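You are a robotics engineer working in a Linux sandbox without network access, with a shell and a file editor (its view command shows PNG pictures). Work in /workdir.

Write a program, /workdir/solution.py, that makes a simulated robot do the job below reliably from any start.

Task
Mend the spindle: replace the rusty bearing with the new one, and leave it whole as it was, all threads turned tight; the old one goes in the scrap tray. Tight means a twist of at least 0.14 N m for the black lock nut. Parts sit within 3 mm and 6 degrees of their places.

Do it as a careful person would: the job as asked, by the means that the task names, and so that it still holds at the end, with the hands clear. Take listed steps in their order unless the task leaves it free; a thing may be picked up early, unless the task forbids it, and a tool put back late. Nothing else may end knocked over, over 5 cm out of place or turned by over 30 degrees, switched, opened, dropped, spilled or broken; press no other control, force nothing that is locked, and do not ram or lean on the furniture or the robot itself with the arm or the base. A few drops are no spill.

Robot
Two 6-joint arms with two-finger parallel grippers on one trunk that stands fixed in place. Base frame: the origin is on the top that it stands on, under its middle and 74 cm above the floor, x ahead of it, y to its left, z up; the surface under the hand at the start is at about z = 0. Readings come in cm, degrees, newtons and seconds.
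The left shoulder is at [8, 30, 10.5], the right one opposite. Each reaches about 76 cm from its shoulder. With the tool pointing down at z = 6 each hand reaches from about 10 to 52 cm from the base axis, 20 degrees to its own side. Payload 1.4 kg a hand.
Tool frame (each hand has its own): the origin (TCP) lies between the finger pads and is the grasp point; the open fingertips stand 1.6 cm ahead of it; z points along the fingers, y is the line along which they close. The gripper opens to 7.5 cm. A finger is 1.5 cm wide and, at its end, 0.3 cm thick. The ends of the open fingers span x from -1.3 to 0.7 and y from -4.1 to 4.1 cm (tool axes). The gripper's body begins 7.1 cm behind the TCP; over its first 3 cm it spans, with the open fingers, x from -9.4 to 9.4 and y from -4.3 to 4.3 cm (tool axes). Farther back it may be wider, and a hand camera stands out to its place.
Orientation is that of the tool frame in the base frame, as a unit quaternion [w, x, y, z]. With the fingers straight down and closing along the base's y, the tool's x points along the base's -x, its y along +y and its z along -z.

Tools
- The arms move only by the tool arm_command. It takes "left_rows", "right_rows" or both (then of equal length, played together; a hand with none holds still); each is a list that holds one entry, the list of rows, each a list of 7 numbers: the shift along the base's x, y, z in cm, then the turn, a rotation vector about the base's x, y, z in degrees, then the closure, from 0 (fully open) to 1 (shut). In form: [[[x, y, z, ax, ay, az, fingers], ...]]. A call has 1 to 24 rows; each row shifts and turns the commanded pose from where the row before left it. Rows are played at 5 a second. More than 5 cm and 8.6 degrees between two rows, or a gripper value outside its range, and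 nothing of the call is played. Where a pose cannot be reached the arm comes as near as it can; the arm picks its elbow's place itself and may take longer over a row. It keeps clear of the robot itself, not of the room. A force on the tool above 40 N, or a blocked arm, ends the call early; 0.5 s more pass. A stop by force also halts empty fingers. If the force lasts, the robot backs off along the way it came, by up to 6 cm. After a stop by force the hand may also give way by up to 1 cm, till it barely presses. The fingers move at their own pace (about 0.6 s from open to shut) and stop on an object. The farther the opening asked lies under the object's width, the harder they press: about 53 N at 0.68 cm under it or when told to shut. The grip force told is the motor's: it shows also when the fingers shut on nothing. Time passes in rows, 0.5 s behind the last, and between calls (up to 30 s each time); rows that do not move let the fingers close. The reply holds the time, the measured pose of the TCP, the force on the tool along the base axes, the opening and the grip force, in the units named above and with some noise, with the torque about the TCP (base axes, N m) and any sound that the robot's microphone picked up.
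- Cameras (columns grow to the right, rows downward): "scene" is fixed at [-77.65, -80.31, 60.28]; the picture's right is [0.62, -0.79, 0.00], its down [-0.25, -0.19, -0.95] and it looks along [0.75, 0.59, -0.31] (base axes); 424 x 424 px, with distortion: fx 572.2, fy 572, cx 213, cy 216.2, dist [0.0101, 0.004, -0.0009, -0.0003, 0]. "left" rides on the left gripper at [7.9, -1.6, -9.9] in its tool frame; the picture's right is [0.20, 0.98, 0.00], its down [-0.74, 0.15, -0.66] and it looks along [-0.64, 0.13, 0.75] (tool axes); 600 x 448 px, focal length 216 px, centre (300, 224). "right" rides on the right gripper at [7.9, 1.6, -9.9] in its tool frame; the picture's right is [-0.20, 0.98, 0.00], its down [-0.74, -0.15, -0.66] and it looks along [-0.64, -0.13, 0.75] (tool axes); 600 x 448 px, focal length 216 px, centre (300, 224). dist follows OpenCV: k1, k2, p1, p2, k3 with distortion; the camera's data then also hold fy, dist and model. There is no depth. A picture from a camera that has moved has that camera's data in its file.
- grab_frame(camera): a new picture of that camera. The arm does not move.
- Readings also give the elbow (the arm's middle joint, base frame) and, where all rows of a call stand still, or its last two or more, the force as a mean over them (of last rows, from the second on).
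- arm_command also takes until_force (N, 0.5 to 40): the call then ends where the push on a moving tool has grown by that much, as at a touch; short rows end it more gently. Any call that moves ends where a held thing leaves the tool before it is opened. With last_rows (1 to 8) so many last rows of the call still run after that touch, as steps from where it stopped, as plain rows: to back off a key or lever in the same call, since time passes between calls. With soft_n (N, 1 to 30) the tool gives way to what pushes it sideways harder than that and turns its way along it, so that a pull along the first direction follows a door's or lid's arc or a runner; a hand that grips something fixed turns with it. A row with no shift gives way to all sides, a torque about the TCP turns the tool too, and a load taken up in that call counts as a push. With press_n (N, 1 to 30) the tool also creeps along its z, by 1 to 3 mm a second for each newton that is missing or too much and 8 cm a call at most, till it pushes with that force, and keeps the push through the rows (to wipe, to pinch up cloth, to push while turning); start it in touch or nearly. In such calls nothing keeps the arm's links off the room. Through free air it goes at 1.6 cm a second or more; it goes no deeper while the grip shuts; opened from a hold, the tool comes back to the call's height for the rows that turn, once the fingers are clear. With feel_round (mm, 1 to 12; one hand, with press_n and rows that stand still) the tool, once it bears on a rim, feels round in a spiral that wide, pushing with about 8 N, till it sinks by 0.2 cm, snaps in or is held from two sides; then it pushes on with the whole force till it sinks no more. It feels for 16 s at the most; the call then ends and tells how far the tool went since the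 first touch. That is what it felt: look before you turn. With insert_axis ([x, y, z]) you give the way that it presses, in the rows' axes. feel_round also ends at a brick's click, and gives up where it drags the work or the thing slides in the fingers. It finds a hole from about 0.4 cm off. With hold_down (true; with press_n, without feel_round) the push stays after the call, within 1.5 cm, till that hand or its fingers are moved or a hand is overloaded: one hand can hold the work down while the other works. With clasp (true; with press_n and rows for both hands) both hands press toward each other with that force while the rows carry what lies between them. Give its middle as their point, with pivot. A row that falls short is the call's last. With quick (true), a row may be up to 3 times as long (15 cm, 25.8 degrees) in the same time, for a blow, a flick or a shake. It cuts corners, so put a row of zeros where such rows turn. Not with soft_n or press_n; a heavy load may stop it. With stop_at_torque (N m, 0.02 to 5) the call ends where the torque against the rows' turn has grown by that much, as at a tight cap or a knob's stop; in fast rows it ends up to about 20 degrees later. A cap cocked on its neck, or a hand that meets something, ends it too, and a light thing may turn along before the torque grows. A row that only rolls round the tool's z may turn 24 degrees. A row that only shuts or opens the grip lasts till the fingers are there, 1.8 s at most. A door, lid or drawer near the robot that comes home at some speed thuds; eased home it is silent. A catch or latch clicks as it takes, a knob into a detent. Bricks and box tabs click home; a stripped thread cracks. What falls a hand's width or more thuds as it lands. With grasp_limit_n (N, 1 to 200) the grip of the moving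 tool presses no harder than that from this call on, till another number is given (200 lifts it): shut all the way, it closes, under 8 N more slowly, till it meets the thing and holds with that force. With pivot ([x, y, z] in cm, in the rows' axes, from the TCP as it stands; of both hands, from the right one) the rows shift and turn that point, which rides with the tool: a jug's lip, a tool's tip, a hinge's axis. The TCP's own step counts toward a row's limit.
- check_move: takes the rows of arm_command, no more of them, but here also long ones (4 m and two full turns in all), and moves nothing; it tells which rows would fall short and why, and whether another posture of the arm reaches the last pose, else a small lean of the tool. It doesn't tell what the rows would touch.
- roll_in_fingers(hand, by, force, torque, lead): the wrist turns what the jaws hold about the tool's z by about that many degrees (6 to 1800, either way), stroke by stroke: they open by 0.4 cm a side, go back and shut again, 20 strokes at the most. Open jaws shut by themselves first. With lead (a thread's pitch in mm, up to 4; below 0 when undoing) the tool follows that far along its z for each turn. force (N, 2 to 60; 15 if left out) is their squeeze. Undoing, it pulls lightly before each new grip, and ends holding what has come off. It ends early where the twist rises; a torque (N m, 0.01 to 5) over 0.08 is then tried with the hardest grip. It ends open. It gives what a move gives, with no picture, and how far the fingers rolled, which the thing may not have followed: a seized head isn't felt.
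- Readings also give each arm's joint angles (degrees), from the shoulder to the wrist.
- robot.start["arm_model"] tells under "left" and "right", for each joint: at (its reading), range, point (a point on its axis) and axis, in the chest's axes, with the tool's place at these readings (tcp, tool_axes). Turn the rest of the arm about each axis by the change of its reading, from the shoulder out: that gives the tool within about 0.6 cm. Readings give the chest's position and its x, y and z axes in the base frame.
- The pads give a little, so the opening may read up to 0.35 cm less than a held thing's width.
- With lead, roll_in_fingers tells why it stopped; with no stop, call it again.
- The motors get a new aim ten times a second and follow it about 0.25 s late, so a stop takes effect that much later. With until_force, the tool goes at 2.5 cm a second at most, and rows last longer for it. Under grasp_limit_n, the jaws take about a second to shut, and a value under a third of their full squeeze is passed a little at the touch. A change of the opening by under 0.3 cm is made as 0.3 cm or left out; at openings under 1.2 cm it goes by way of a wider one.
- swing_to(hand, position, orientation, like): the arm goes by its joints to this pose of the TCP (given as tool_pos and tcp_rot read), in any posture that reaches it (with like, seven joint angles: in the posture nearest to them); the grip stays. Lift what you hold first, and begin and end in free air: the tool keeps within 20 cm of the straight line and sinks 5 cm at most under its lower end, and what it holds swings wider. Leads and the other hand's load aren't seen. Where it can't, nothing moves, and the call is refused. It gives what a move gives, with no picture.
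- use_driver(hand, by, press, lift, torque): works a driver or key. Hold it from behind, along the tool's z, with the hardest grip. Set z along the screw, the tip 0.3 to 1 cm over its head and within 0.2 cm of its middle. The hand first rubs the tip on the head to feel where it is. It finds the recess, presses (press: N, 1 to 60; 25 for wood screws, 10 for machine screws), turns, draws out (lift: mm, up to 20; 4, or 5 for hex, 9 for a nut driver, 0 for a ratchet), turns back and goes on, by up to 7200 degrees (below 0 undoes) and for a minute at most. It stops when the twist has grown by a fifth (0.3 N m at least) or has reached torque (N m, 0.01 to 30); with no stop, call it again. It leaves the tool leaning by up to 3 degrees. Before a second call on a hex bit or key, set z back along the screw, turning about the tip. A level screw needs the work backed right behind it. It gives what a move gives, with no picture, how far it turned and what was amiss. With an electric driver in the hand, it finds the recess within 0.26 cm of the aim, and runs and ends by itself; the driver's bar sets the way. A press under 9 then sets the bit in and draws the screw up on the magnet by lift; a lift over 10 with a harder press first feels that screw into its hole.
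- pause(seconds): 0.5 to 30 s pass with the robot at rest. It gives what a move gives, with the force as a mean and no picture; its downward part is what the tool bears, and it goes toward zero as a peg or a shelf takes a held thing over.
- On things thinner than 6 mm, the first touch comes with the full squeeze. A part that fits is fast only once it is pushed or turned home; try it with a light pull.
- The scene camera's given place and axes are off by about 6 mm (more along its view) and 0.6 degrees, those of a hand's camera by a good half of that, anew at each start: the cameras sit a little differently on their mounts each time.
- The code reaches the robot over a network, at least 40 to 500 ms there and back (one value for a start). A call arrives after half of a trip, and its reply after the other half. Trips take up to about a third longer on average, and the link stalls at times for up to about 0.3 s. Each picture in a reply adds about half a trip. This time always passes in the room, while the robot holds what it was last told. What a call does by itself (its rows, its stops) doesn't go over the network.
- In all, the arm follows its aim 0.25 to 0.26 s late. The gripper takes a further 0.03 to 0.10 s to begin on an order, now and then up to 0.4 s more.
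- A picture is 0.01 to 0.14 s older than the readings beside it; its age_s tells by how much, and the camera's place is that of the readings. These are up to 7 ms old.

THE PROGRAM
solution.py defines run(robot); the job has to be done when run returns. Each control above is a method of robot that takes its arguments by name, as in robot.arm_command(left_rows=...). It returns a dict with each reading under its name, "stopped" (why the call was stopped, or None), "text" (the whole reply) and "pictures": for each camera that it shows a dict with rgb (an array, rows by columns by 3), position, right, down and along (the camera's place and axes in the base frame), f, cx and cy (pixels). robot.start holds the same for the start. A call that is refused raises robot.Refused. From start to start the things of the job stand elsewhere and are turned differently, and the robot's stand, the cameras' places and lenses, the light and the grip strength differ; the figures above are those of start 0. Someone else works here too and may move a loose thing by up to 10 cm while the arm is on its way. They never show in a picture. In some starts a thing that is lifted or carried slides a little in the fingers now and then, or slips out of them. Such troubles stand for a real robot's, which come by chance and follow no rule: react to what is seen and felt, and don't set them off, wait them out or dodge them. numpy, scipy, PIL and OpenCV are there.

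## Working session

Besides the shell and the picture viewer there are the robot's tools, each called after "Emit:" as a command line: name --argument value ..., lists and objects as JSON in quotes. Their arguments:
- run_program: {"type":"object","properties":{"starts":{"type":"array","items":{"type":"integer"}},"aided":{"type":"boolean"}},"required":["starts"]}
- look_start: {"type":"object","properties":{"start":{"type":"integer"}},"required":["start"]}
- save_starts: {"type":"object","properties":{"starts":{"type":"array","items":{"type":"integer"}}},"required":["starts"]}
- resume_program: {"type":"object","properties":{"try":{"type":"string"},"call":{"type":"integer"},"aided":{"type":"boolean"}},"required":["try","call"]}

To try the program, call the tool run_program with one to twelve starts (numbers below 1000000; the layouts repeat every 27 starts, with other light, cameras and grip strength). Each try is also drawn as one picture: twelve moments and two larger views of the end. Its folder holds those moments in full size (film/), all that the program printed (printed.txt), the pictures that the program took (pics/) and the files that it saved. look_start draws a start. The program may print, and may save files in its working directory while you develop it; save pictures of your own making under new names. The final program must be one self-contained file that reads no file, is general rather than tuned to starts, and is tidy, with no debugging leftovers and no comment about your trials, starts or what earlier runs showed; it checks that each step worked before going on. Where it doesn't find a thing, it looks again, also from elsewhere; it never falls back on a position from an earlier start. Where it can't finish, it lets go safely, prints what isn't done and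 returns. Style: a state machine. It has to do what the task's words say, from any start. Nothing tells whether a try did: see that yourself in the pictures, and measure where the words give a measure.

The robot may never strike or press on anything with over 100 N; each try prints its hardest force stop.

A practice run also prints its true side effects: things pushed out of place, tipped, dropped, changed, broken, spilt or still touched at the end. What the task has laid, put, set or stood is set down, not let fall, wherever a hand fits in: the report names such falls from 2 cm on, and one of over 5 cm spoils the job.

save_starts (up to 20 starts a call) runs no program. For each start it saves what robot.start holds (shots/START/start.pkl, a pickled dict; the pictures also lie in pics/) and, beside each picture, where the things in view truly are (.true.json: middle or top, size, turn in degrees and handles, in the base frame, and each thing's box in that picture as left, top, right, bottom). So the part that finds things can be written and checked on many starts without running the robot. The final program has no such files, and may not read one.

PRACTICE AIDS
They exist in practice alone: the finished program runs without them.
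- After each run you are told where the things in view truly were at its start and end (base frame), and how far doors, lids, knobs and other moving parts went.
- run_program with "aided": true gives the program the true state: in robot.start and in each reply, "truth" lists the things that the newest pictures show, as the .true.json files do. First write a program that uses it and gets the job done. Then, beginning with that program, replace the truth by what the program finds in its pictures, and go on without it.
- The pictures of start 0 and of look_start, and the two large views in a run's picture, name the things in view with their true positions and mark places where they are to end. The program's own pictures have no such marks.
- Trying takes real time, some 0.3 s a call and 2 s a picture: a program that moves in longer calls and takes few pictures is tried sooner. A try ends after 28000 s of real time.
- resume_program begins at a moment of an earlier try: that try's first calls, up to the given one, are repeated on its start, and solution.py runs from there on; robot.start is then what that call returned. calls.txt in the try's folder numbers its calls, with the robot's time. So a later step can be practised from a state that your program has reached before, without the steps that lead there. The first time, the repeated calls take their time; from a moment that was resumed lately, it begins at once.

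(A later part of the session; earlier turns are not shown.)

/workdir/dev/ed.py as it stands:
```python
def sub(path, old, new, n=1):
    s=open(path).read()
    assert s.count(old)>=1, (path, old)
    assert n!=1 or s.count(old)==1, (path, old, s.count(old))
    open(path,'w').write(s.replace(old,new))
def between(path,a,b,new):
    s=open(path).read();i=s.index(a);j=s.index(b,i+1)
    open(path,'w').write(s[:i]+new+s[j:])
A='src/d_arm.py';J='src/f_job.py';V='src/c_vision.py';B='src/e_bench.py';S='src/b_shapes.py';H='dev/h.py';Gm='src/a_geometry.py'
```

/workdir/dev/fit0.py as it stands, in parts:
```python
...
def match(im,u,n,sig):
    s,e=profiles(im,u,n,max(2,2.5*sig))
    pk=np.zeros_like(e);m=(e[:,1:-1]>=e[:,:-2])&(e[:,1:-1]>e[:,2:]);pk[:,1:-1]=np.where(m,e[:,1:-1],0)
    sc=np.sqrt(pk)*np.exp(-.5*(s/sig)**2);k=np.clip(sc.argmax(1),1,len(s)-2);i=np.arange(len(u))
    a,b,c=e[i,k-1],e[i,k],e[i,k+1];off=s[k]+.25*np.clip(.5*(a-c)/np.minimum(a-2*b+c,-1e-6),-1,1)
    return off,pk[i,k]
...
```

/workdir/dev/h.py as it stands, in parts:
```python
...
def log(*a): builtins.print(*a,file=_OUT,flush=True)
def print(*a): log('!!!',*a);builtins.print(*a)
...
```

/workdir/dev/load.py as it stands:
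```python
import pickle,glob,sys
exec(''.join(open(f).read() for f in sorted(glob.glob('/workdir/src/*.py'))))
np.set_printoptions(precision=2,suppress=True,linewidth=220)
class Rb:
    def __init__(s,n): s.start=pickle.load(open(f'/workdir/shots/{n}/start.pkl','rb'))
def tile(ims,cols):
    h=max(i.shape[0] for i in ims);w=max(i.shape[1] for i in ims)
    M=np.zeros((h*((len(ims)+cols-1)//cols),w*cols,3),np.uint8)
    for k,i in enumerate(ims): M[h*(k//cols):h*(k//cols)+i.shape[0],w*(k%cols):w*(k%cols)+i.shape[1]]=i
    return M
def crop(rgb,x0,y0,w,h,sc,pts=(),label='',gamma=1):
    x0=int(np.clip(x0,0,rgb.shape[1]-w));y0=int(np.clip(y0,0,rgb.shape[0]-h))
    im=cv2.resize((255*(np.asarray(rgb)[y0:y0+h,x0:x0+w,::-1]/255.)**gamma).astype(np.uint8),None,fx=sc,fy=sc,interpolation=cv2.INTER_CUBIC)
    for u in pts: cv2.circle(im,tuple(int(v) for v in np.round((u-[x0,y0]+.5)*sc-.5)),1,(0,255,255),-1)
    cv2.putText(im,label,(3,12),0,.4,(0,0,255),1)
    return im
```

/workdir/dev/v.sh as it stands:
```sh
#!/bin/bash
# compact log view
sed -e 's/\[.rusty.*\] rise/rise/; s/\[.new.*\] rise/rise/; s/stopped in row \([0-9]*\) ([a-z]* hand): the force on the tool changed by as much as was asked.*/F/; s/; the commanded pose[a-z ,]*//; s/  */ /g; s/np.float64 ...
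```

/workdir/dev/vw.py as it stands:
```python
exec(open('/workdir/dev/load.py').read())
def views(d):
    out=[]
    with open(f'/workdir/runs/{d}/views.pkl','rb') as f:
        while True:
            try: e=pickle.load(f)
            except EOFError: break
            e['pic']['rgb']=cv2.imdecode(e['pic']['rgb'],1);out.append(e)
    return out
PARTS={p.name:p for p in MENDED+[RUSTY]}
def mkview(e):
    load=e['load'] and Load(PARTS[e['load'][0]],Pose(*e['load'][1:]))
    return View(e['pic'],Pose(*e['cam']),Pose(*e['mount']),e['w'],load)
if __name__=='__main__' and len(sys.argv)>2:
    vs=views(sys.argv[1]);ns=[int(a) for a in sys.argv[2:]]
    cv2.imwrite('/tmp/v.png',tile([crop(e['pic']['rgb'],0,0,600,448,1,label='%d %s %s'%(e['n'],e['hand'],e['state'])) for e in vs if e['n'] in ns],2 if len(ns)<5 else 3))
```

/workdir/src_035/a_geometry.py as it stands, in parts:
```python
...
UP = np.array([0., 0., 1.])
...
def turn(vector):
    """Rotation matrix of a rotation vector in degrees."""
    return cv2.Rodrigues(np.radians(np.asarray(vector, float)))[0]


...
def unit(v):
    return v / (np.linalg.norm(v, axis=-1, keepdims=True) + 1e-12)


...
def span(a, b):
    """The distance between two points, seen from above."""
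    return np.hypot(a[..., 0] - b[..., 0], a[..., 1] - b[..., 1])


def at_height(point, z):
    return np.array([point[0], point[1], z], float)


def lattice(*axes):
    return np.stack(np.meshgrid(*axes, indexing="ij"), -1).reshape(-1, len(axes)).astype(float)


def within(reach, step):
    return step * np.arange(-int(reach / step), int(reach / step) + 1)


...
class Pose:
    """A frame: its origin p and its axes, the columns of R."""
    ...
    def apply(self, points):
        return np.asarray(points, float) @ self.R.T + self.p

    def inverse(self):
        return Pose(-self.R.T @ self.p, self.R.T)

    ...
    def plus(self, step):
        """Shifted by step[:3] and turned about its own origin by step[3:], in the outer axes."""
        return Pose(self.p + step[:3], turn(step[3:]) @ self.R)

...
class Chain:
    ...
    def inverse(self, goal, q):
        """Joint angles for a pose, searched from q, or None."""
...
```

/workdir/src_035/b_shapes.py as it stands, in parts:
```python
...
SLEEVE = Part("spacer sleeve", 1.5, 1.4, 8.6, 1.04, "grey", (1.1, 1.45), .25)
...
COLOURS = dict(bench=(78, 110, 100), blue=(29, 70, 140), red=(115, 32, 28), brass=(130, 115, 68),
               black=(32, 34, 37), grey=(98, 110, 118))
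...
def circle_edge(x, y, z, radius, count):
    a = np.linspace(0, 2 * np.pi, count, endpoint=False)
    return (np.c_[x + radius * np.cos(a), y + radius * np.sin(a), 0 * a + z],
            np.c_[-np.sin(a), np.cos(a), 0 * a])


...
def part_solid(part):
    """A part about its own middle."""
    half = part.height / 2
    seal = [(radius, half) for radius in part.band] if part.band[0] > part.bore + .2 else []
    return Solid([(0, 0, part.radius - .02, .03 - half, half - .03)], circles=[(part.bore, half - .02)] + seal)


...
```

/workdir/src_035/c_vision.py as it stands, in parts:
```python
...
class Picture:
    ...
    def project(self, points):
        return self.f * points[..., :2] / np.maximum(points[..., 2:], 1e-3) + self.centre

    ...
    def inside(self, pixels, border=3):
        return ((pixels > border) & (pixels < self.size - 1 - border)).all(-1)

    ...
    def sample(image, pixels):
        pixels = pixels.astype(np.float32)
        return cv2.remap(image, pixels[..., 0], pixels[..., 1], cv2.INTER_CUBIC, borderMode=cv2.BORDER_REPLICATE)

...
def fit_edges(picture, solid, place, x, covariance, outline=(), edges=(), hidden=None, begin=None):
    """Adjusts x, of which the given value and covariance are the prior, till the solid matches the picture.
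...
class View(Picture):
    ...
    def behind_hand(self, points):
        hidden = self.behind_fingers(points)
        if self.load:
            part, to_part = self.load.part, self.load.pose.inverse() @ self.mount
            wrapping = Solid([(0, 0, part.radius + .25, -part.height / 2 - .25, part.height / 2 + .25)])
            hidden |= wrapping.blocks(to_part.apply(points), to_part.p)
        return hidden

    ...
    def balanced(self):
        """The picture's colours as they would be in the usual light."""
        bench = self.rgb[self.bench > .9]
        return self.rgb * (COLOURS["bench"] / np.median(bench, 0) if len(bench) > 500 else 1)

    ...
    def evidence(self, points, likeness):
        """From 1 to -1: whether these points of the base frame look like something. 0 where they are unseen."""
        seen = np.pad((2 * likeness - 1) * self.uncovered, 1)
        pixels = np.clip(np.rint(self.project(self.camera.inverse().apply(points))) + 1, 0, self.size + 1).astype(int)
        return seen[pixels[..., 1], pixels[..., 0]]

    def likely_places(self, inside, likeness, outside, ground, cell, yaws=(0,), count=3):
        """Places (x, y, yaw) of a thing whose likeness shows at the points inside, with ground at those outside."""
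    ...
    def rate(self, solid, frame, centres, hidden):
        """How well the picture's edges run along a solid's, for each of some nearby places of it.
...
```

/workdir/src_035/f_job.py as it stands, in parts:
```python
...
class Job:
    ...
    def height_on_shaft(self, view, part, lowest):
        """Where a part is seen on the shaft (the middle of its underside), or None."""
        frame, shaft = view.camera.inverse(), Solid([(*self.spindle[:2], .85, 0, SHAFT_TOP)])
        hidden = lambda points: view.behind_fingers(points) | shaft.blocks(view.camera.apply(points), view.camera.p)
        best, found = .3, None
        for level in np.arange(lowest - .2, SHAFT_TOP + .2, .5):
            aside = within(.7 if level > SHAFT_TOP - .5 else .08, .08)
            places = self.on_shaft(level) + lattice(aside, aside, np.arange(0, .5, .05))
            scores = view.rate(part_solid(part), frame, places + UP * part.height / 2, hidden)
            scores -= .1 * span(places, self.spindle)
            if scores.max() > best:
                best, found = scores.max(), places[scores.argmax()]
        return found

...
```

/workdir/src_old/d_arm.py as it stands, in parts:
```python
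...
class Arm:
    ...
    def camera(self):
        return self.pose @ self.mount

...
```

```bash
cd /workdir && for s in 17 22; do echo "## $s"; dev/v.sh runs/036_start$s/log.txt | sed -n '/== pick/,$p' | grep -E "==|match|!!!|LANDED|plan|grip|held" | cut -c1-170 | head -42; done; echo; dev/v.sh runs/036_start12/log.txt | sed -n '/== pick/,$p' | grep -E "==|match|!!!|LANDED|plan|grip|held" | cut -c1-170 | head -12;  for s in 15 9 22 25 4; do dev/v.sh runs/036_start$s/log.txt | grep -E "LANDED|match" | grep -A1 -E "LANDED.*\] ([1-9][0-9]|1[0-7][0-9]) |LANDED.* 1\.[0-9]\] 0" | cut -c1-170; done
```

```text
## 17
== pick call 249 t 417.0 right [] rise 0.00 load None cpu 45
 plan (25, (-20.0)) call 252
 match 254 rusty bearing [20.61 -22.28 -0.12] from [21.02 -21.79 0.11] rate 0.89 sup 0.91/190 
 match 256 rusty bearing [20.65 -22.12 -0.12] from [20.61 -22.28 -0.12] rate 0.83 sup 0.86/190 
 grip rusty bearing dw -0.19 [0.18 0. 1.51] pitch 24.8
 held 261 True rate 0.72 sup 0.67/177 [0.04 -0.02 0. 0.59] p [0.15 -0.02 1.52] pitch 25.4 load [20.3 -22.49 2.63] lag [0.43 0.23 0.58] F [0.3 0.6 -3.4] w 4.51/49 
== scrap call 261 t 430.4 right [] rise 0.00 load rusty bearing cpu 46
 plan (array([0. , 0. , 0.4]), (-35.0)) call 264
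 held 266 True rate 0.71 sup 0.73/177 [-0.01 0. 0. -0.25] p [0.15 -0.02 1.51] pitch 25.1 load [20.78 -35.44 10.02] lag [0.26 -0.14 -0.12] F [1.8 1.8 1.6] w 4.51/49 
 held 268 True rate 0.73 sup 0.69/177 [0.01 0.01 0. -0.02] p [0.14 -0.02 1.51] pitch 25.1 load [20.86 -36.2 4.82] lag [0.21 -0.2 -0.21] F [1.1 1.4 0.9] w 4.51/49 
 match 275 rusty bearing [20.98 -36.06 0.35] from [21.1 -35.99 0.35] rate 0.86 sup 0.87/191 
== pick call 275 t 447.5 right [] rise 0.00 load None cpu 47
 plan (25, (-90.0)) call 278
 match 280 new bearing None from [7.18 10.52 -0.21] rate 0.84 sup 0.41/190 
!!! pick: the new bearing is not where it was
== recover call 280 t 458.8 left [] rise 0.00 load None cpu 48
== find_part call 282 t 461.8 left [] rise 0.00 load None cpu 48
 match 301 new bearing [7.02 9.62 -0.22] from [6.79 9.42 0.] rate 0.53 sup 0.68/192 
== pick call 301 t 496.3 right [] rise 0.00 load None cpu 52
 plan (25, (-60.0)) call 304
 match 306 new bearing None from [7.02 9.62 -0.22] rate 0.84 sup 0.48/190 
!!! pick: the new bearing is not where it was
== recover call 306 t 506.5 left [] rise 0.00 load None cpu 53
== find_part call 308 t 509.5 left [] rise 0.00 load None cpu 53
 match 310 new bearing [7.06 10.36 -0.03] from [5.58 10.42 0.] rate 0.49 sup 0.55/190 
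== pick call 310 t 510.9 left [] rise 0.00 load None cpu 53
 plan (25, (-60.0)) call 312
 match 314 new bearing None from [7.06 10.36 -0.03] rate 0.85 sup 0.51/191 
!!! pick: the new bearing is not where it was
== recover call 314 t 517.7 left [] rise 0.00 load None cpu 53
== find_part call 316 t 520.5 left [] rise 0.00 load None cpu 53
 match 335 new bearing [6.9 9.6 -0.19] from [6.78 9.37 0.] rate 0.53 sup 0.68/192 
== pick call 335 t 553.6 right [] rise 0.00 load None cpu 58
 plan (25, (-60.0)) call 338
 match 340 new bearing None from [6.9 9.6 -0.19] rate 0.81 sup 0.46/190 
!!! pick: the new bearing is not where it was
== recover call 340 t 563.9 left [] rise 0.00 load None cpu 58
== find_part call 342 t 566.9 left [] rise 0.00 load None cpu 58
 match 361 new bearing [6.88 9.61 -0.23] from [6.85 9.32 0.] rate 0.54 sup 0.74/192 
== pick call 361 t 600.5 right [] rise 0.00 load None cpu 63
 plan (25, (-60.0)) call 364
 match 366 new bearing None from [6.88 9.61 -0.23] rate 0.83 sup 0.44/190 
## 22
== pick call 285 t 537.3 right [] rise 0.00 load None cpu 55
 plan (25, (-20.0)) call 288
 match 290 rusty bearing [13.38 -11.23 0.01] from [13.34 -11.08 0.07] rate 0.86 sup 0.92/190 true [13.3 -11.2 0.] tilt 0
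 match 292 rusty bearing [13.27 -11.22 -0.01] from [13.38 -11.23 0.01] rate 0.85 sup 0.82/190 true [13.3 -11.2 0.] tilt 0
 grip rusty bearing dw -0.15 [0.04 0. 1.5] pitch 24.6
 held 297 True rate 0.69 sup 0.71/177 [-0.03 -0.02 0.04 0.33] p [0.05 -0.02 1.46] pitch 25.0 load [13.13 -11.98 2.76] lag [0.08 0.73 0.6] F [-0.5 -0.1 -4.2] w 4.55/56 tru
== scrap call 297 t 550.5 right [] rise 0.00 load rusty bearing cpu 56
 plan (array([0. , 0. , 0.4]), (-35.0)) call 300
 held 302 True rate 0.72 sup 0.67/177 [0.01 -0. 0. 0.09] p [0.04 -0.02 1.46] pitch 25.1 load [20.78 -25.58 9.75] lag [0.23 0.09 -0.1] F [0.2 1.2 0.8] w 4.55/56 true [21. 
 held 304 True rate 0.74 sup 0.69/177 [-0.03 0. 0.01 0.08] p [0.06 -0.02 1.44] pitch 25.1 load [20.43 -25.61 4.86] lag [0.25 0.05 0.] F [1.3 0.6 1.5] w 4.55/56 true [20.8
 match 311 rusty bearing [20.41 -25.71 0.22] from [20.4 -25.67 0.23] rate 0.87 sup 0.83/191 true [20.9 -25.3 0.4] tilt 0
== pick call 311 t 567.9 right [] rise 0.00 load None cpu 58
 plan (25, (50.0)) call 313
 match 315 new bearing [23.68 15.85 0.14] from [24.2 15.39 -0.03] rate 0.57 sup 0.68/190 true [23.7 15.6 0.] tilt 0
 match 317 new bearing [23.28 15.65 0.31] from [23.68 15.85 0.14] rate 0.58 sup 0.58/191 true [23.7 15.6 0.] tilt 0
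 grip new bearing dw -0.23 [-0.09 -0. 1.46] pitch 24.7
 held 323 True rate 0.74 sup 0.45/175 [0.88 -0.04 0.6 13.82] p [-1.14 -0.03 1.29] pitch 38.5 load [23.72 16.11 3.46] lag [0.13 -0.52 0.79] F [0.9 0.2 -3.4] w 4.47/51 true
== park call 323 t 583.3 left [] rise 0.00 load new bearing cpu 59
 plan (array([21.5, 49.5, 0.]), (0.0)) call 324
 LANDED new bearing None None S [14.23 5.1]
!!! park: dropped
== recover call 328 t 589.1 left [] rise 0.00 load new bearing cpu 59
== find_part call 330 t 592.9 left [] rise 0.00 load None cpu 59
 match 335 new bearing [27.54 23.23 0.25] from [29.06 24.14 0.] rate 0.63 sup 0.62/160 true [27. 23.3 0.] tilt 0
== pick call 335 t 601.4 left [] rise 0.00 load None cpu 61
 plan (25, (0.0)) call 337
 match 339 new bearing [26.83 23.4 -0.06] from [27.54 23.23 0.25] rate 0.69 sup 0.68/191 true [27. 23.3 0.] tilt 0
 match 341 new bearing None from [26.83 23.4 -0.06] rate 0.70 sup 0.64/191 true [27. 23.3 0.] tilt 0
!!! pick: the new bearing is not where it was
== recover call 341 t 609.8 left [] rise 0.00 load None cpu 61
== find_part call 343 t 613.1 left [] rise 0.00 load None cpu 61
 match 345 new bearing [26.86 23.34 -0.1] from [27.9 24.51 0.] rate 0.67 sup 0.70/191 true [27. 23.3 0.] tilt 0
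== pick call 345 t 614.7 left [] rise 0.00 load None cpu 61
 plan (25, (35.0)) call 347
 match 349 new bearing [26.86 23.44 -0.02] from [26.86 23.34 -0.1] rate 0.71 sup 0.66/191 true [27. 23.3 0.] tilt 0
 match 351 new bearing [26.82 23.43 -0.02] from [26.86 23.44 -0.02] rate 0.67 sup 0.62/191 true [27. 23.3 0.] tilt 0
 grip new bearing dw -0.23 [0.15 0. 1.46] pitch 25.4
 held 357 True rate 0.67 sup 0.53/175 [0.09 0.01 -0.08 0.27] p [0.1 0.01 1.57] pitch 25.6 load [26.42 23.65 2.54] lag [0.51 -0.2 0.73] F [0.8 1.6 -3.6] w 4.47/54 true [26
== put_on call 357 t 629.5 left [] rise 0.00 load new bearing cpu 62
 LANDED new bearing [26.0, 22.4, 0.7] 0 S [14.24 5.1]
!!! put_on: dropped
== recover call 361 t 634.5 left [] rise 0.00 load new bearing cpu 62

== pick call 524 t 1065.7 right [] rise 0.00 load None cpu 100
 plan (25, (-0.0)) call 526
 match 528 rusty bearing [12.94 -10.74 0.03] from [13.1 -11.04 -0.05] rate 0.87 sup 0.90/191 true [14. -10.2 0.] tilt 0
 match 530 rusty bearing [12.77 -10.75 0.03] from [12.94 -10.74 0.03] rate 0.85 sup 0.80/191 true [14. -10.2 0.] tilt 0
 grip rusty bearing dw -0.14 [0.14 0. 1.67] pitch 25.1
 held 540 True rate 0.72 sup 0.71/180 [0.04 -0.02 0.03 0.57] p [0.09 -0.02 1.66] pitch 25.6 load [12.72 -10.99 2.95] lag [0.14 0.58 0.77] F [0.7 1.2 -3.7] w 4.56/55 true 
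== scrap call 540 t 1084.8 right [] rise 0.00 load rusty bearing cpu 101
 plan (array([0. , 0. , 0.4]), (-35.0)) call 543
 held 545 True rate 0.71 sup 0.68/179 [-0. -0.01 -0. -0.05] p [0.1 -0.03 1.67] pitch 25.6 load [18.33 -26.69 9.38] lag [0.46 0.22 0.13] F [2.5 -0.8 1.8] w 4.56/55 true [1
 held 547 True rate 0.72 sup 0.66/179 [0.02 0.01 -0.01 -0.07] p [0.08 -0.03 1.68] pitch 25.5 load [19.11 -26.48 4.58] lag [0.25 0.29 -0.01] F [-0.6 2.4 1.9] w 4.56/54 tru
 match 554 rusty bearing [18.85 -26.54 0.34] from [18.97 -26.44 0.39] rate 0.85 sup 0.83/191 true [20.5 -25.3 0.4] tilt 0
== pick call 554 t 1104.2 right [] rise 0.00 load None cpu 102
 LANDED lock nut [19.0, 13.7, 1.4] 152 S [13.7 -5.18]
 match 108 lock nut [18.88 13.53 -0.01] from [18.69 13.61 0.] rate 0.49 sup 0.43/97 true [19. 13.7 0.8] tilt 152
--
 LANDED toothed pulley [15.6, 9.8, 1.6] 22 S [13.71 -5.2]
 match 166 toothed pulley [15.24 9.78 0.] from [15.64 9.62 0.] rate 0.57 sup 0.43/90 true [15.6 9.8 0.8] tilt 22
--
 LANDED spacer sleeve [17.5, 7.2, 1.6] 53 S [13.71 -5.2]
 LANDED thrust collar [12.9, 0.1, 1.6] 0 S [14.14 -5.15]
 match 111 thrust collar [13.16 -0.84 0.05] from [12.94 0.03 0.] rate 0.80 sup 0.85/89 true [12.9 0.1 1.2] tilt 0
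--
 LANDED flinger ring [26.3, 22.9, 1.6] 30 S [14.14 -5.15]
 match 147 flinger ring [26.07 22.97 0.15] from [26.4 22.83 0.] rate 0.54 sup 0.39/62 true [26.3 22.9 1.15] tilt 30
 LANDED thrust collar [22.2, 16.5, 1.8] 0 S [14.21 5.06]
 match 185 thrust collar [22.67 16.52 0.36] from [22.2 17.12 0.] rate 0.87 sup 0.63/89 true [22.2 16.5 1.4] tilt 0
--
 LANDED flinger ring [11.7, 11.9, 1.4] 23 S [14.22 5.07]
 match 225 flinger ring [15.75 -6.84 0.18] from [14.89 -7.32 0.] rate 0.54 sup 0.40/118 true [11.7 11.9 0.95] tilt 23
 LANDED flinger ring [21.3, 42.9, 1.5] 153 S [14.75 4.58]
 match 159 flinger ring [23.7 42.01 0.06] from [23.2 41.55 0.] rate 0.65 sup 0.38/100 true [21.3 42.9 1.05] tilt 153
 LANDED red bearing [10.4, 13.1, 2.1] 90 S [14.74 4.57]
 match 295 red bearing [24.15 -20.74 -0.04] from [24.63 -20.53 0.] rate 0.49 sup 0.44/107 true [10.4 13.1 1.5] tilt 90
 LANDED spacer sleeve [10.9, 8.6, 1.9] 0 S [14.69 -9.91]
```

```bash
cd /workdir && python3 - <<'E'
import re,glob,numpy as np,collections
D=collections.defaultdict(list);M=collections.defaultdict(list)
for f in glob.glob('runs/02[016]_*/log.txt')+glob.glob('runs/035_*/log.txt'):
    for l in open(f):
        if l.startswith('=='): st=l.split()[1]
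        m=re.match(r'\s+shaft (\d+) ([a-z ]+?) (None|\[.*?\]) rate ([\d.]+)',l)
        if m and m[3]!='None': D[st,m[2]].append(float(m[4]))
        m=re.match(r'\s+match (\d+) ([a-z ]+?) (None|\[.*?\]) from .* rate ([\d.]+)',l)
        if m and m[3]!='None': M[st].append((float(m[4]),m[2][:6],f[5:-8].replace('_start','_')))
for k in sorted(D): r=np.sort(D[k]);print(k,len(r),r[:5],np.median(r))
for k in M: print(k,len(M[k]),sorted(M[k])[:7])
E
```

```text
('put_on', 'flinger ring') 46 [0.71 0.71 0.71 0.71 0.72] 0.75
('put_on', 'lock nut') 46 [0.61 0.62 0.62 0.63 0.64] 0.67
('put_on', 'new bearing') 47 [0.76 0.77 0.77 0.77 0.77] 0.8
('put_on', 'red bearing') 46 [0.77 0.77 0.77 0.77 0.77] 0.79
('put_on', 'spacer sleeve') 46 [0.65 0.67 0.68 0.68 0.68] 0.71
('put_on', 'thrust collar') 46 [0.6  0.6  0.61 0.61 0.63] 0.67
('put_on', 'toothed pulley') 46 [0.79 0.79 0.79 0.8  0.8 ] 0.84
('screw', 'lock nut') 353 [0.42 0.46 0.51 0.54 0.54] 0.68
('take_off', 'flinger ring') 49 [0.7  0.7  0.7  0.71 0.71] 0.74
('take_off', 'lock nut') 48 [0.6  0.63 0.63 0.64 0.64] 0.67
('take_off', 'red bearing') 47 [0.76 0.76 0.76 0.77 0.78] 0.8
('take_off', 'rusty bearing') 47 [0.59 0.6  0.6  0.61 0.63] 0.68
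('take_off', 'spacer sleeve') 47 [0.65 0.65 0.65 0.66 0.67] 0.7
('take_off', 'thrust collar') 47 [0.6  0.6  0.6  0.61 0.61] 0.66
('take_off', 'toothed pulley') 48 [0.75 0.77 0.77 0.78 0.78] 0.84
('tighten', 'lock nut') 45 [0.65 0.67 0.68 0.69 0.69] 0.74
('unscrew', 'lock nut') 235 [0.42 0.42 0.43 0.43 0.44] 0.57
calibrate 43 [(0.75, 'new be', '021_56'), (0.78, 'new be', '020_30'), (0.78, 'new be', '026_83'), (0.79, 'new be', '035_84'), (0.8, 'new be', '020_37'), (0.8, 'new be', '021_1002'), (0.8, 'new be', '035_91')]
park 291 [(0.69, 'spacer', '035_84'), (0.71, 'spacer', '021_1016'), (0.72, 'lock n', '035_91'), (0.72, 'spacer', '020_39'), (0.72, 'spacer', '020_45'), (0.72, 'spacer', '021_39'), (0.72, 'spacer', '026_81')]
scrap 47 [(0.79, 'rusty ', '020_42'), (0.8, 'rusty ', '020_41'), (0.81, 'rusty ', '020_33'), (0.81, 'rusty ', '021_1016'), (0.81, 'rusty ', '021_1036'), (0.81, 'rusty ', '035_91'), (0.82, 'rusty ', '021_52')]
pick 698 [(0.66, 'spacer', '021_52'), (0.68, 'spacer', '021_1016'), (0.68, 'spacer', '026_79'), (0.68, 'spacer', '035_84'), (0.69, 'lock n', '021_1016'), (0.69, 'spacer', '026_81'), (0.69, 'spacer', '035_90')]
find_part 28 [(0.32, 'lock n', '026_65'), (0.35, 'spacer', '026_83'), (0.64, 'spacer', '035_90'), (0.75, 'spacer', '020_41'), (0.78, 'new be', '020_33'), (0.78, 'new be', '020_35'), (0.8, 'lock n', '020_32')]
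```

```bash
cd /workdir && python3 - <<'E'
exec(open('dev/ed.py').read())
sub(J,"        best, found = .3, None\n","        best, found = .52 if part is SLEEVE else .3, None        # the bare shaft looks much like the sleeve\n")
E
cat > dev/t_fall.py <<'E'
import sys,time
argv=sys.argv;sys.argv=argv[:1]
exec(open('/workdir/dev/vw.py').read())
TN={'lock nut':'nut','thrust collar':'collar','toothed pulley':'pulley','flinger ring':'flinger','red bearing':'red bearing','spacer sleeve':'sleeve','rusty bearing':'rusty','new bearing':'new bearing'}
def match_askew(self, part, place):
    solid, frame, best, pose = part_solid(part), self.camera.inverse(), .3, None
    shifts = lattice(within(2, .16), within(2, .16), [0])
    for tilt, step in ((0,360),(15, 60), (30, 30), (45, 30), (60,30), (90, 12)):
        for bearing in range(0, 360 if tilt<90 else 180, step):
            R = turn(UP * bearing) @ turn([0, tilt, 0])
            height = part.radius * np.sin(np.radians(tilt)) + part.height / 2 * R[2, 2] + (1.2 if tilt==0 else 0)
            if R[:,2] @ (self.camera.p - at_height(place,height)) < 0: R = R @ turn([180,0,0])
            middles = at_height(place, height) + shifts
            scores = self.rate(solid, frame @ Pose(R=R), middles @ R, self.behind_hand)
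            if scores.max() > best:
                best, pose = scores.max(), Pose(middles[scores.argmax()], R)
    if pose is None: return 0,0,0,None
    moved = lambda x: pose.plus(np.r_[x[:3], pose.R[:, :2] @ x[3:]])
    fit = fit_edges(self, solid, lambda x: frame @ moved(x), np.zeros(5), np.diag([.3, .3, .3, 8, 8]) ** 2, (), (2, 1.5, 1.2, 1, 1), self.behind_hand)
    pose2=moved(fit.x)
    r=self.rate(solid, frame @ pose2, np.zeros((1,3)), self.behind_hand)[0]
    return best,r,fit.support,pose2
def cands(self,part):
    face = circle_edge(0, 0, part.height, np.mean(part.band), 12)[0]
    around = circle_edge(0, 0, part.height / 2, part.radius + 1.3, 16)[0]
    return self.likely_places(face, 1 - self.bench, around, self.bench, .5, count=16)
if __name__=='__main__':
  for run,name,ns in (('15','lock nut',(100,109)),('15','toothed pulley',(162,167)),('15','spacer sleeve',(213,220)),('9','flinger ring',(143,148)),('9','thrust collar',(103,112)),('22','thrust collar',(175,186)),('22','flinger ring',(221,226)),('25','flinger ring',(155,160)),('25','red bearing',(174,195)),('12','toothed pulley',(165,190)),('6','spacer sleeve',(195,203)),('20','spacer sleeve',(432,439)),('20','new bearing',(288,296))):
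    part=PARTS[name]
    for e in views('036_start'+run):
        if ns[0]<=e['n']<=ns[1]:
            v=mkview(e);T=[t for t in e['truth'] or [] if TN[name] in t['name'] and 'centre' in t]
            t0=time.time();res=[(*match_askew(v,part,c),) for c in cands(v,part)];res=[r for r in res if r[3] is not None];res.sort(key=lambda r:-r[1])
            print(run,name,e['n'],'T',T and (T[0]['centre'],T[0]['tilt']),'%.0fs'%(time.time()-t0),' | '.join('%.2f %.2f %.2f %s t%.0f'%(r[0],r[1],r[2],np.round(r[3].p,1),np.degrees(np.arccos(abs(r[3].R[2,2])))) for r in res[:3]),flush=True)
E
timeout 550 python3 dev/t_fall.py
```

```text
15 lock nut 104 T ([19.0, 13.7, 1.4], 152) 3s 0.72 0.83 0.87 [38.7 21.2  1.8] t88 | 0.58 0.74 0.75 [18.8 13.8  1.2] t26 | 0.73 0.72 0.81 [34. 12.  2.] t44
15 lock nut 106 T ([19.0, 13.7, 1.4], 152) 3s 0.80 0.84 0.94 [ 34.4 -10.5   1.8] t43 | 0.69 0.78 0.93 [ 17.8 -29.5   1.5] t33 | 0.79 0.77 0.69 [ 34.3 -16.1   1.9] t44
15 lock nut 108 T ([19.0, 13.7, 1.4], 152) 3s 0.89 0.89 0.58 [14.8 13.9  1.6] t28 | 0.88 0.89 0.65 [14.6 14.2  1.9] t1 | 0.87 0.89 0.65 [14.6 14.1  1.9] t2
15 toothed pulley 166 T ([15.6, 9.8, 1.6], 22) 4s 0.67 0.88 0.84 [15.3  9.8  1.4] t21 | 0.65 0.64 0.70 [34.  17.9  2.2] t47 | 0.53 0.62 0.72 [53.5 31.6  2.3] t90
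15 spacer sleeve 217 T ([17.5, 7.2, 1.6], 53) 3s 0.86 0.86 0.65 [23.7  9.5  1.5] t40 | 0.83 0.86 0.64 [23.6  9.5  1.5] t38 | 0.70 0.78 0.70 [ 34.6 -11.1   1.6] t41
15 spacer sleeve 219 T ([17.5, 7.2, 1.6], 53) 3s 0.79 0.81 0.73 [ 34.7 -11.3   1.6] t45 | 0.75 0.78 0.86 [34.7 -7.8  1.6] t45 | 0.76 0.76 0.77 [ 34.7 -11.8   1.6] t45
9 flinger ring 147 T ([26.3, 22.9, 1.6], 30) 4s 0.59 0.87 0.73 [37.3 58.8  1.5] t38 | 0.60 0.85 0.76 [41.7 58.8  1.5] t37 | 0.60 0.85 0.76 [41.7 58.8  1.4] t38
9 thrust collar 107 T ([12.9, 0.1, 1.6], 0) 3s 0.62 0.86 0.86 [1.3 1.5 1.4] t49 | 0.85 0.84 0.96 [32.4 17.2  1.5] t43 | 0.69 0.81 0.81 [13.   0.1  1.5] t3
9 thrust collar 109 T ([12.9, 0.1, 1.6], 0) 3s 0.88 0.84 0.98 [31.9  5.6  1.4] t47 | 0.69 0.79 0.83 [ 19.2 -30.4   1.2] t33 | 0.69 0.78 0.74 [ 23.3 -30.5   1.2] t33
9 thrust collar 111 T ([12.9, 0.1, 1.6], 0) 3s 0.90 0.90 0.42 [10.5 15.   0.8] t14 | 0.90 0.90 0.41 [10.5 15.   0.8] t14 | 0.90 0.90 0.36 [10.5 15.   0.8] t13
22 thrust collar 179 T ([22.2, 16.5, 1.8], 0) 3s 0.70 0.87 0.97 [30.4 -1.4  1.6] t54 | 0.77 0.86 0.94 [52.2 43.6  1.7] t88 | 0.66 0.82 0.93 [32.4 32.6  1.4] t53
22 thrust collar 181 T ([22.2, 16.5, 1.8], 0) 3s 0.87 0.90 0.99 [32.2 17.3  1.4] t47 | 0.83 0.89 0.67 [24.1 15.1  1.6] t57 | 0.68 0.81 0.77 [ 22.7 -20.1   1.2] t34
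22 thrust collar 183 T ([22.2, 16.5, 1.8], 0) 3s 0.79 0.88 0.92 [31.5  6.4  1.4] t43 | 0.81 0.86 0.98 [32.1 18.3  1.5] t42 | 0.75 0.85 0.97 [31.3  2.6  1.4] t42
22 thrust collar 185 T ([22.2, 16.5, 1.8], 0) 3s 0.87 0.87 0.84 [22.7 16.5  0.9] t9 | 0.86 0.86 0.88 [22.3 16.8  1.7] t3 | 0.82 0.81 0.99 [32.7 32.5  1.4] t48
22 flinger ring 225 T ([11.7, 11.9, 1.4], 23) 3s 0.61 0.74 0.86 [33.1 -6.7  2.3] t71 | 0.63 0.65 0.46 [22.5 16.6  2. ] t40 | 0.65 0.64 0.46 [22.5 16.6  2. ] t40
25 flinger ring 159 T ([21.3, 42.9, 1.5], 153) 3s 0.83 0.85 0.74 [43.8 33.8  2.5] t87 | 0.74 0.76 0.76 [23.1 41.6  1.5] t27 | 0.81 0.76 0.60 [39.7 34.2  2.6] t89
25 red bearing 178 T ([10.4, 13.1, 2.1], 90) 5s 0.85 0.86 0.93 [ 18.2 -17.4   1.5] t32 | 0.82 0.84 0.90 [ 18.5 -19.3   1.7] t30 | 0.56 0.81 0.86 [31.2 -5.8  2.1] t74
25 red bearing 180 T ([10.4, 13.1, 2.1], 90) 7s 0.75 0.85 0.87 [ 20.3 -19.7   1.6] t33 | 0.76 0.85 0.90 [ 22.4 -19.7   1.6] t33 | 0.74 0.84 0.92 [ 18.8 -19.6   1.7] t34
25 red bearing 182 T ([10.4, 13.1, 2.1], 90) 6s 0.83 0.84 0.38 [17.9 23.4  1. ] t16 | 0.76 0.84 0.44 [17.6 23.3  1.6] t28 | 0.73 0.84 0.87 [29.9 -0.2  2. ] t40
25 red bearing 184 T ([10.4, 13.1, 2.1], 90) 5s 0.93 0.91 0.42 [16.9 23.6  2.2] t7 | 0.79 0.83 0.87 [34.3 24.6  1.9] t47 | 0.69 0.81 0.85 [31.9 13.2  2. ] t47
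25 red bearing 186 T ([10.4, 13.1, 2.1], 90) 6s 0.94 0.94 0.45 [16.8 23.5  2.4] t5 | 0.74 0.85 0.88 [35.1 25.9  1.9] t51 | 0.61 0.80 0.88 [38.3 35.9  2.1] t80
25 red bearing 188 T ([10.4, 13.1, 2.1], 90) 5s 0.71 0.79 0.86 [12.4 70.9  1.6] t33 | 0.74 0.78 0.71 [35.3 31.1  2. ] t48 | 0.39 0.78 0.83 [-5.2 59.1  2.1] t53
25 red bearing 190 T ([10.4, 13.1, 2.1], 90) 6s 0.73 0.82 0.87 [29.5 68.1  1.9] t38 | 0.70 0.81 0.84 [32.3 66.7  2. ] t39 | 0.71 0.81 0.93 [ 8.6 38.4  2.1] t88
25 red bearing 193 T ([10.4, 13.1, 2.1], 90) 6s 0.72 0.85 0.87 [ 24.9 -21.3   2.2] t64 | 0.71 0.83 0.88 [ 24.7 -30.5   2.2] t64 | 0.74 0.80 0.52 [30.6 -6.   2.1] t64
25 red bearing 195 T ([10.4, 13.1, 2.1], 90) 5s 0.86 0.91 0.97 [ 22.4 -59.2   1.9] t45 | 0.85 0.89 0.96 [ 30.3 -59.3   1.9] t45 | 0.84 0.88 0.83 [ 24.5 -29.9   2.2] t62
12 toothed pulley 169 T ([2.5, 13.6, 2.3], 90) 4s 0.51 0.69 0.75 [ 49.1 -13.    2.3] t74 | 0.61 0.67 0.78 [9.1 3.1 2.4] t88 | 0.57 0.63 0.71 [  5.2 -18.3   1.8] t32
12 toothed pulley 171 T ([2.5, 13.6, 2.3], 90) 4s 0.74 0.76 0.67 [ 16.9 -18.6   2. ] t34 | 0.71 0.69 0.71 [ 22.2 -18.7   2. ] t33 | 0.70 0.67 0.63 [ 16.5 -18.7   1.9] t34
12 toothed pulley 173 T ([2.5, 13.6, 2.3], 90) 4s 0.78 0.90 0.75 [13.9 24.   1.2] t18 | 0.60 0.76 0.86 [34.7 18.7  2.2] t39 | 0.42 0.61 0.67 [ 4.9 20.9  2.3] t86
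12 toothed pulley 175 T ([2.5, 13.6, 2.3], 90) 4s 0.97 0.98 0.84 [13.8 24.2  1. ] t13 | 0.54 0.73 0.82 [15.3 10.8  2.4] t64 | 0.68 0.71 0.79 [  4.9 -17.5   1.9] t31
12 toothed pulley 177 T ([2.5, 13.6, 2.3], 90) 4s 0.81 0.82 0.80 [24.8 69.7  1.8] t31 | 0.75 0.77 0.77 [39.9 69.2  1.9] t28 | 0.81 0.74 0.77 [27.  69.6  1.8] t31
12 toothed pulley 179 T ([2.5, 13.6, 2.3], 90) 4s 0.75 0.80 0.79 [10.6 70.9  1.9] t32 | 0.72 0.80 0.70 [ 7.8 71.1  1.9] t32 | 0.70 0.79 0.73 [ 5.1 71.3  1.9] t32
12 toothed pulley 181 T ([2.5, 13.6, 2.3], 90) 3s 0.75 0.88 0.95 [31.6 67.9  2.2] t38 | 0.66 0.85 0.97 [11.5 69.2  2.3] t38 | 0.71 0.84 0.94 [40.4 67.2  2.2] t38
12 toothed pulley 184 T ([2.5, 13.6, 2.3], 90) 4s 0.58 0.69 0.70 [ 32.  -76.    2.4] t54 | 0.72 0.67 0.56 [ 20.5 -62.3   1.9] t28 | 0.71 0.65 0.56 [ 28.9 -62.3   1.9] t27
12 toothed pulley 186 T ([2.5, 13.6, 2.3], 90) 3s 0.75 0.79 0.81 [ 24.4 -29.8   2.3] t59 | 0.76 0.79 0.75 [ 24.5 -22.2   2.3] t59 | 0.67 0.75 0.82 [35.5 -6.   2.5] t53
12 toothed pulley 188 T ([2.5, 13.6, 2.3], 90) 3s 0.78 0.85 0.97 [  8.  -61.9   2.1] t42 | 0.76 0.85 0.97 [  8.1 -61.9   2.1] t42 | 0.78 0.85 0.97 [  2.2 -61.9   2.1] t42
12 toothed pulley 190 T ([2.5, 13.6, 2.3], 90) 3s 0.81 0.80 0.70 [ 25.  -21.1   2.3] t47 | 0.49 0.72 0.82 [  4.6 -21.1   2.3] t87 | 0.64 0.72 0.73 [37.2 -5.1  2.5] t54
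6 spacer sleeve 199 T ([15.4, 12.2, 1.5], 90) 3s 0.78 0.81 0.54 [13.4 11.5  1.2] t29 | 0.80 0.79 0.49 [21.1 17.4  1.3] t31 | 0.69 0.72 0.75 [17.3  0.8  1.6] t44
6 spacer sleeve 201 T ([15.4, 12.2, 1.5], 90) 3s 0.82 0.81 0.87 [35.5  4.4  1.5] t44 | 0.62 0.75 0.83 [ 20.3 -30.    1.4] t33 | 0.63 0.71 0.79 [ 23.2 -30.    1.5] t33
6 spacer sleeve 203 T ([15.4, 12.2, 1.5], 90) 3s 0.80 0.82 0.82 [35.   4.5  1.6] t44 | 0.70 0.79 0.71 [ 37.4 -15.9   1.6] t44 | 0.65 0.70 0.77 [ 23.3 -30.    1.5] t32
20 spacer sleeve 436 T ([35.0, 25.2, 1.5], 90) 3s 0.85 0.85 0.60 [27.  24.4  1.5] t44 | 0.65 0.67 0.79 [33.3 27.5  1.5] t89 | 0.65 0.66 0.70 [ 18.8 -18.3   1.5] t31
20 spacer sleeve 438 T ([35.0, 25.2, 1.5], 90) 3s 0.58 0.68 0.91 [ 24.1 -18.    1.5] t33 | 0.65 0.68 0.82 [33.   2.5  1.6] t51 | 0.61 0.68 0.78 [ 11.1 -21.    1.5] t89
20 new bearing 292 T ([23.7, 18.7, 1.2], 14) 5s 0.86 0.88 0.89 [21.6 20.5  1.1] t15 | 0.79 0.80 0.60 [28.2 37.4  1.5] t4 | 0.75 0.79 0.79 [40.2 51.9  2.2] t89
20 new bearing 296 T ([23.7, 18.7, 1.2], 14) 5s 0.81 0.85 0.88 [21.8 20.4  1.1] t14 | 0.64 0.66 0.48 [27.8 36.6  1.8] t2 | 0.67 0.66 0.55 [27.4 36.6  1.9] t2
```

```bash
cd /workdir && python3 - <<'E'
import re,glob,numpy as np
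for f in sorted(glob.glob('runs/01[4-9]_*/log.txt')+glob.glob('runs/02[016]_*/log.txt')+glob.glob('runs/03[56]_*/log.txt')):
    P={};pend=None;S=None;prev=''
    for l in open(f):
        if ' S [' in l and 'spindle' in l: S=np.array(l.split(' S [')[1].strip(' ]\n').split(),float)[:2]
        m=re.match(r'\s+match (\d+) ([a-z ]+?) (None|\[.*?\]) from \[(.*?)\] rate ([\d.]+)',l)
        if m:
            fr=np.array(m[4].split(),float)[:2]
            if m[3]=='None':
                if float(m[5])<.4 and not pend: pend=(m[2],fr,m[1])
            else:
                p=np.array(m[3][1:-1].split(),float)[:2];P[m[2]]=p
                if pend and pend[0]==m[2]:
                    o=[np.linalg.norm(p-q) for k,q in P.items() if k!=m[2]]
                    print(f[5:-8],m[2][:8],pend[2],m[1],np.round(pend[1],0),np.round(p,0),'d %.1f'%np.linalg.norm(p-pend[1]),'reach %.0f->%.0f'%(np.linalg.norm(pend[1]-[6,30]),np.linalg.norm(p-[6,30])),'other %.1f'%min(o+[99]),'S %.0f'%np.linalg.norm(p-S));pend=None
        m=re.match(r'\s+grip ([a-z ]+?) dw',l)
        if m: P.pop(m[1],0)
    if pend: print(f,'unresolved',pend)
E
```

```text
016_start11 thrust c 380 384 [28.  9.] [32.  0.] d 9.4 reach 31->39 other 16.8 S 18
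016_start2 new bear 224 228 [ 5. 15.] [-1. 15.] d 6.0 reach 15->16 other 26.3 S 26
016_start4 spacer s 269 273 [37. 22.] [46. 20.] d 9.3 reach 32->41 other 16.5 S 44
017_start13 spacer s 270 274 [38. 29.] [37. 24.] d 5.0 reach 32->31 other 6.2 S 30
017_start21 red bear 282 299 [21. 50.] [20. 55.] d 4.8 reach 25->28 other 12.0 S 50
runs/017_start3/log.txt unresolved ('rusty bearing', array([51.53, 49.04]), '220')
020_start32 lock nut 405 409 [26. 18.] [26. 11.] d 6.2 reach 24->28 other 37.7 S 14
020_start33 new bear 251 255 [21. 17.] [24. 26.] d 9.1 reach 19->19 other 6.4 S 33
020_start35 new bear 229 233 [22.  6.] [25. -1.] d 7.7 reach 29->37 other 15.1 S 12
020_start41 spacer s 283 287 [24. 47.] [34. 47.] d 9.7 reach 25->33 other 9.1 S 56
021_start1019 flinger  392 396 [25. 46.] [33. 45.] d 7.7 reach 25->31 other 6.9 S 44
021_start1036 new bear 241 245 [28.  0.] [24. -3.] d 5.3 reach 37->38 other 14.6 S 9
021_start49 spacer s 280 284 [23. 57.] [23. 66.] d 8.2 reach 32->40 other 15.0 S 61
021_start56 red bear 360 364 [21. 50.] [26. 53.] d 5.7 reach 25->30 other 9.4 S 60
026_start61 new bear 243 247 [17.  9.] [18. 17.] d 8.6 reach 24->17 other 7.3 S 27
026_start65 lock nut 381 387 [16. -7.] [ 4. 15.] d 25.6 reach 39->15 other 44.4 S 15
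026_start70 new bear 217 221 [21. 16.] [22. 23.] d 7.4 reach 20->18 other 6.9 S 20
026_start77 new bear 221 225 [15. 18.] [23. 17.] d 7.5 reach 15->21 other 16.1 S 14
026_start81 thrust c 378 382 [29. 15.] [28.  9.] d 5.4 reach 28->30 other 6.7 S 20
026_start83 spacer s 295 299 [26.  5.] [ 14. -11.] d 20.7 reach 32->42 other 24.0 S 6
035_start84 new bear 231 235 [ 6. 15.] [-4. 16.] d 9.5 reach 15->17 other 36.3 S 21
035_start89 toothed  351 355 [30. 35.] [35. 40.] d 7.2 reach 25->31 other 14.0 S 50
035_start90 spacer s 263 267 [35. 45.] [41. 48.] d 6.9 reach 32->39 other 14.3 S 60
035_start95 thrust c 405 409 [31. 26.] [28. 18.] d 7.8 reach 25->25 other 8.7 S 27
036_start20 flinger  495 514 [17. -3.] [18. 24.] d 26.9 reach 35->13 other 12.7 S 19
runs/036_start20/log.txt unresolved ('flinger ring', array([31.09, 24.22]), '640')
```

```bash
cd /workdir && cat > dev/t_fall.py <<'E'
import sys,time
argv=sys.argv;sys.argv=argv[:1]
exec(open('/workdir/dev/vw.py').read())
TN={'lock nut':'nut','thrust collar':'collar','toothed pulley':'pulley','flinger ring':'flinger','red bearing':'red bearing','spacer sleeve':'sleeve','rusty bearing':'rusty','new bearing':'new bearing'}
def colour(self, part, pose):
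        points = self.camera.inverse().apply(pose.apply(circle_edge(0,0, part.height/2, np.mean(part.band), 36)[0]))
        pixels = self.project(points[~self.behind_hand(points)])
        if self.inside(pixels).sum() < 6:
            return False
        seen = np.median(self.sample(self.balanced.astype(np.float32), pixels[self.inside(pixels)][None])[0], 0)
        ratios = {name: np.log((seen.clip(0) + 15) / np.add(colour, 15)) for name, colour in COLOURS.items()}
        misses = {name: np.hypot(np.linalg.norm(r - r.mean()), .3 * r.mean()) for name, r in ratios.items()}
        return misses[part.colour] - min(misses.values())
def match_askew(self, part, place, tilt, taken):
    solid, frame, best, pose = part_solid(part), self.camera.inverse(), .4, None
    for bearing in range(0, 360, 12 if tilt else 360):
        R = turn(UP * bearing) @ turn([0, tilt, 0])
        middle = at_height(place, R[2, 2] * part.height / 2 + (-R[2, 0] * part.radius if tilt else 1.2))
        if R[:, 2] @ unit(self.camera.p - middle) > .3:
            middles = middle + lattice(within(2, .16), within(2, .16), [0])
            scores = self.rate(solid, frame @ Pose(R=R), middles @ R, self.behind_hand)
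            for other in taken: scores[span(middles,other)<1.2]=0
            if scores.max() > best:
                best, pose = scores.max(), Pose(middles[scores.argmax()], R)
    if pose is None: return None
    moved = lambda x: pose.plus(np.r_[x[:3], pose.R[:, :2] @ x[3:]])
    fit = fit_edges(self, solid, lambda x: frame @ moved(x), np.zeros(5), np.diag([.3, .3, .3, 8, 8]) ** 2, (), (2, 1.5, 1.2, 1, 1), self.behind_hand)
    pose2=moved(fit.x)
    r=self.rate(solid, frame @ pose2, np.zeros((1,3)), self.behind_hand)[0]
    isl=self.evidence(pose2.p+circle_edge(0,0,0,part.radius+1.3,32)[0],self.bench).mean()
    ins=self.evidence(pose2.apply(circle_edge(0,0,part.height/2,np.mean(part.band),32)[0]),1-self.bench).mean()
    return r,fit.support,isl,ins,colour(self,part,pose2),span(pose2.p,self.camera.p),pose2
def cands(self,part):
    face = circle_edge(0, 0, part.height, np.mean(part.band), 12)[0]
    around = circle_edge(0, 0, part.height / 2, part.radius + 1.3, 16)[0]
    return self.likely_places(face, 1 - self.bench, around, self.bench, .5, count=16)
def job(a):
    run,name,ns=a;part=PARTS[name];out=[]
    for e in views('036_start'+run):
        if ns[0]<=e['n']<=ns[1] and e['state']=='find_part':
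            v=mkview(e);T=[t for t in e['truth'] or [] if TN[name] in t['name'] and 'centre' in t]
            off=np.r_[e['x'][:2]-[14,min((-10,-5,5),key=lambda y:abs(y-e['x'][1]))],0]
            taken=[np.array(t['centre'])+off for t in e['truth'] or [] if any(k in t['name'] for k in TN.values()) and TN[name] not in t['name'] and 'centre' in t and t['centre'][2]<4]
            for c in cands(v,part):
                for tilt in (0,15,30,50,90):
                    r=match_askew(v,part,c,tilt,taken)
                    if r:
                        true=bool(T) and span(r[-1].p,np.array(T[0]['centre'])+off)<1.8
                        out.append((run,name,e['n'],true,T and T[0]['tilt'],round(np.degrees(np.arccos(abs(r[-1].R[2,2])))),*[round(float(x),2) for x in r[:-1]],np.round(r[-1].p,1),round(min([span(r[-1].p,o) for o in taken]+[99]),1)))
    return out
if __name__=='__main__':
    from multiprocessing import Pool
    cv2.setNumThreads(1)
    L=(('15','lock nut',(100,109)),('15','toothed pulley',(162,167)),('15','spacer sleeve',(213,220)),('9','flinger ring',(143,148)),('9','thrust collar',(103,112)),('22','thrust collar',(175,186)),('22','flinger ring',(221,226)),('25','flinger ring',(155,160)),('25','red bearing',(174,290)),('12','toothed pulley',(165,260)),('6','spacer sleeve',(195,203)),('20','spacer sleeve',(432,439)),('20','new bearing',(288,296)),('22','lock nut',(92,150)),('2','new bearing',(300,400)))
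    with Pool(4) as p: R=sum(p.map(job,L,1),[])
    pickle.dump(R,open('/tmp/fall.pkl','wb'))
E
nproc; OMP_NUM_THREADS=1 OPENBLAS_NUM_THREADS=1 timeout 570 python3 dev/t_fall.py; python3 - <<'E'
import pickle
R=pickle.load(open('/tmp/fall.pkl','rb'));print(len(R))
best={}
for r in R:
    if r[3] and r[7]>best.get(r[:3],(0,)*9)[7]: best[r[:3]]=r
print('run part n true Ttilt tilt rate sup isl ins col dist p other')
for r in best.values(): print(*r)
print('FALSE')
best={}
for r in R:
    if not r[3] and r[6]>.6 and r[7]>.6 and r[8]>0 and r[9]>.6 and r[10]<.12 and r[7]>best.get(r[:3],(0,)*9)[7]: best[r[:3]]=r
for r in best.values(): print(*r)
E
```

```text
2Traceback (most recent call last):
  File "<stdin>", line 2, in <module>
FileNotFoundError: [Errno 2] No such file or directory: '/tmp/fall.pkl'
```

```bash
cd /workdir && python3 - <<'E'
exec(open('dev/ed.py').read())
f='dev/t_fall.py'
sub(f,"            for c in cands(v,part):\n","            for c in cands(v,part):\n                if span(c,v.camera.p)>32 or v.evidence(at_height(c,1.5)+circle_edge(0,0,0,part.radius+1.6,32)[0],v.bench).mean()<0.05: continue\n")
sub(f,"within(2, .16), within(2, .16)","within(2, .2), within(2, .2)")
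sub(f,"12 if tilt else 360","15 if tilt else 360")
sub(f,"Pool(4)","Pool(2)")
sub(f,"(174,290)","(174,230)");sub(f,"(165,260)","(165,220)");sub(f,"(300,400)","(300,350)");sub(f,"(92,150)","(92,130)")
E
time OMP_NUM_THREADS=1 OPENBLAS_NUM_THREADS=1 timeout 570 python3 dev/t_fall.py; cat > dev/t_fall2.py <<'E'
import pickle
R=pickle.load(open('/tmp/fall.pkl','rb'));print(len(R))
best={}
for r in R:
    if r[3] and r[7]>best.get(r[:3],(0,)*9)[7]: best[r[:3]]=r
print('run part n true Ttilt tilt rate sup isl ins col dist p other')
for r in best.values(): print(*r)
print('FALSE')
best={}
for r in R:
    if not r[3] and r[6]>.6 and r[7]>.6 and r[8]>0 and r[9]>.6 and r[10]<.12 and r[7]>best.get(r[:3],(0,)*9)[7]: best[r[:3]]=r
for r in best.values(): print(*r)
E
python3 dev/t_fall2.py
```

```text
986
run part n true Ttilt tilt rate sup isl ins col dist p other
15 lock nut 104 True 152 27 0.75 0.85 0.59 1.0 0.0 7.87 [18.7 13.9  1.4] 3.6
15 lock nut 108 True 152 27 0.73 0.68 0.75 0.71 0.0 16.88 [18.8 13.6  1. ] 3.7
15 toothed pulley 166 True 22 21 0.88 0.86 0.46 1.0 0.0 13.03 [15.3  9.8  1.3] 3.8
9 flinger ring 147 True 30 25 0.81 0.83 0.53 0.75 0.0 11.23 [25.8 23.1  1.1] 3.0
22 thrust collar 179 True 0 3 0.9 0.8 0.01 0.75 0.0 11.79 [22.1 16.6  1.5] 2.0
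22 thrust collar 183 True 0 2 0.83 0.89 0.43 1.0 0.0 18.69 [22.7 16.4  1.8] 1.4
22 thrust collar 185 True 0 54 0.84 0.88 0.48 1.0 0.0 13.58 [22.6 16.6  1.6] 1.6
25 flinger ring 159 True 153 24 0.77 0.81 0.34 1.0 0.0 11.88 [23.3 41.8  1.1] 4.6
25 red bearing 207 True 90 14 0.64 0.55 -0.02 1.0 0.33 18.93 [11.3 13.1  1.2] 10.2
12 toothed pulley 202 True 90 90 0.8 0.84 0.62 -1.0 0.1 14.31 [ 1.9 14.   2.3] 15.1
6 spacer sleeve 199 True 90 88 0.62 0.74 0.69 -0.01 0.0 8.33 [16.  12.   1.3] 3.2
20 spacer sleeve 436 True 90 16 0.42 0.52 0.67 0.53 0.0 28.33 [33.8 27.6  1. ] 1.4
20 new bearing 292 True 14 47 0.76 0.58 0.31 1.0 0.0 7.35 [21.9 20.2  1.8] 2.7
FALSE
20 new bearing 292 False 14 15 0.88 0.87 0.4 1.0 0.0 6.94 [21.6 20.5  1. ] 2.3
22 lock nut 105 False [] 0 0.87 0.73 1.0 1.0 0.11 14.85 [22.8 16.4  1.9] 1.3
real	2m25.993s
user	4m3.175s
sys	0m0.818s
```

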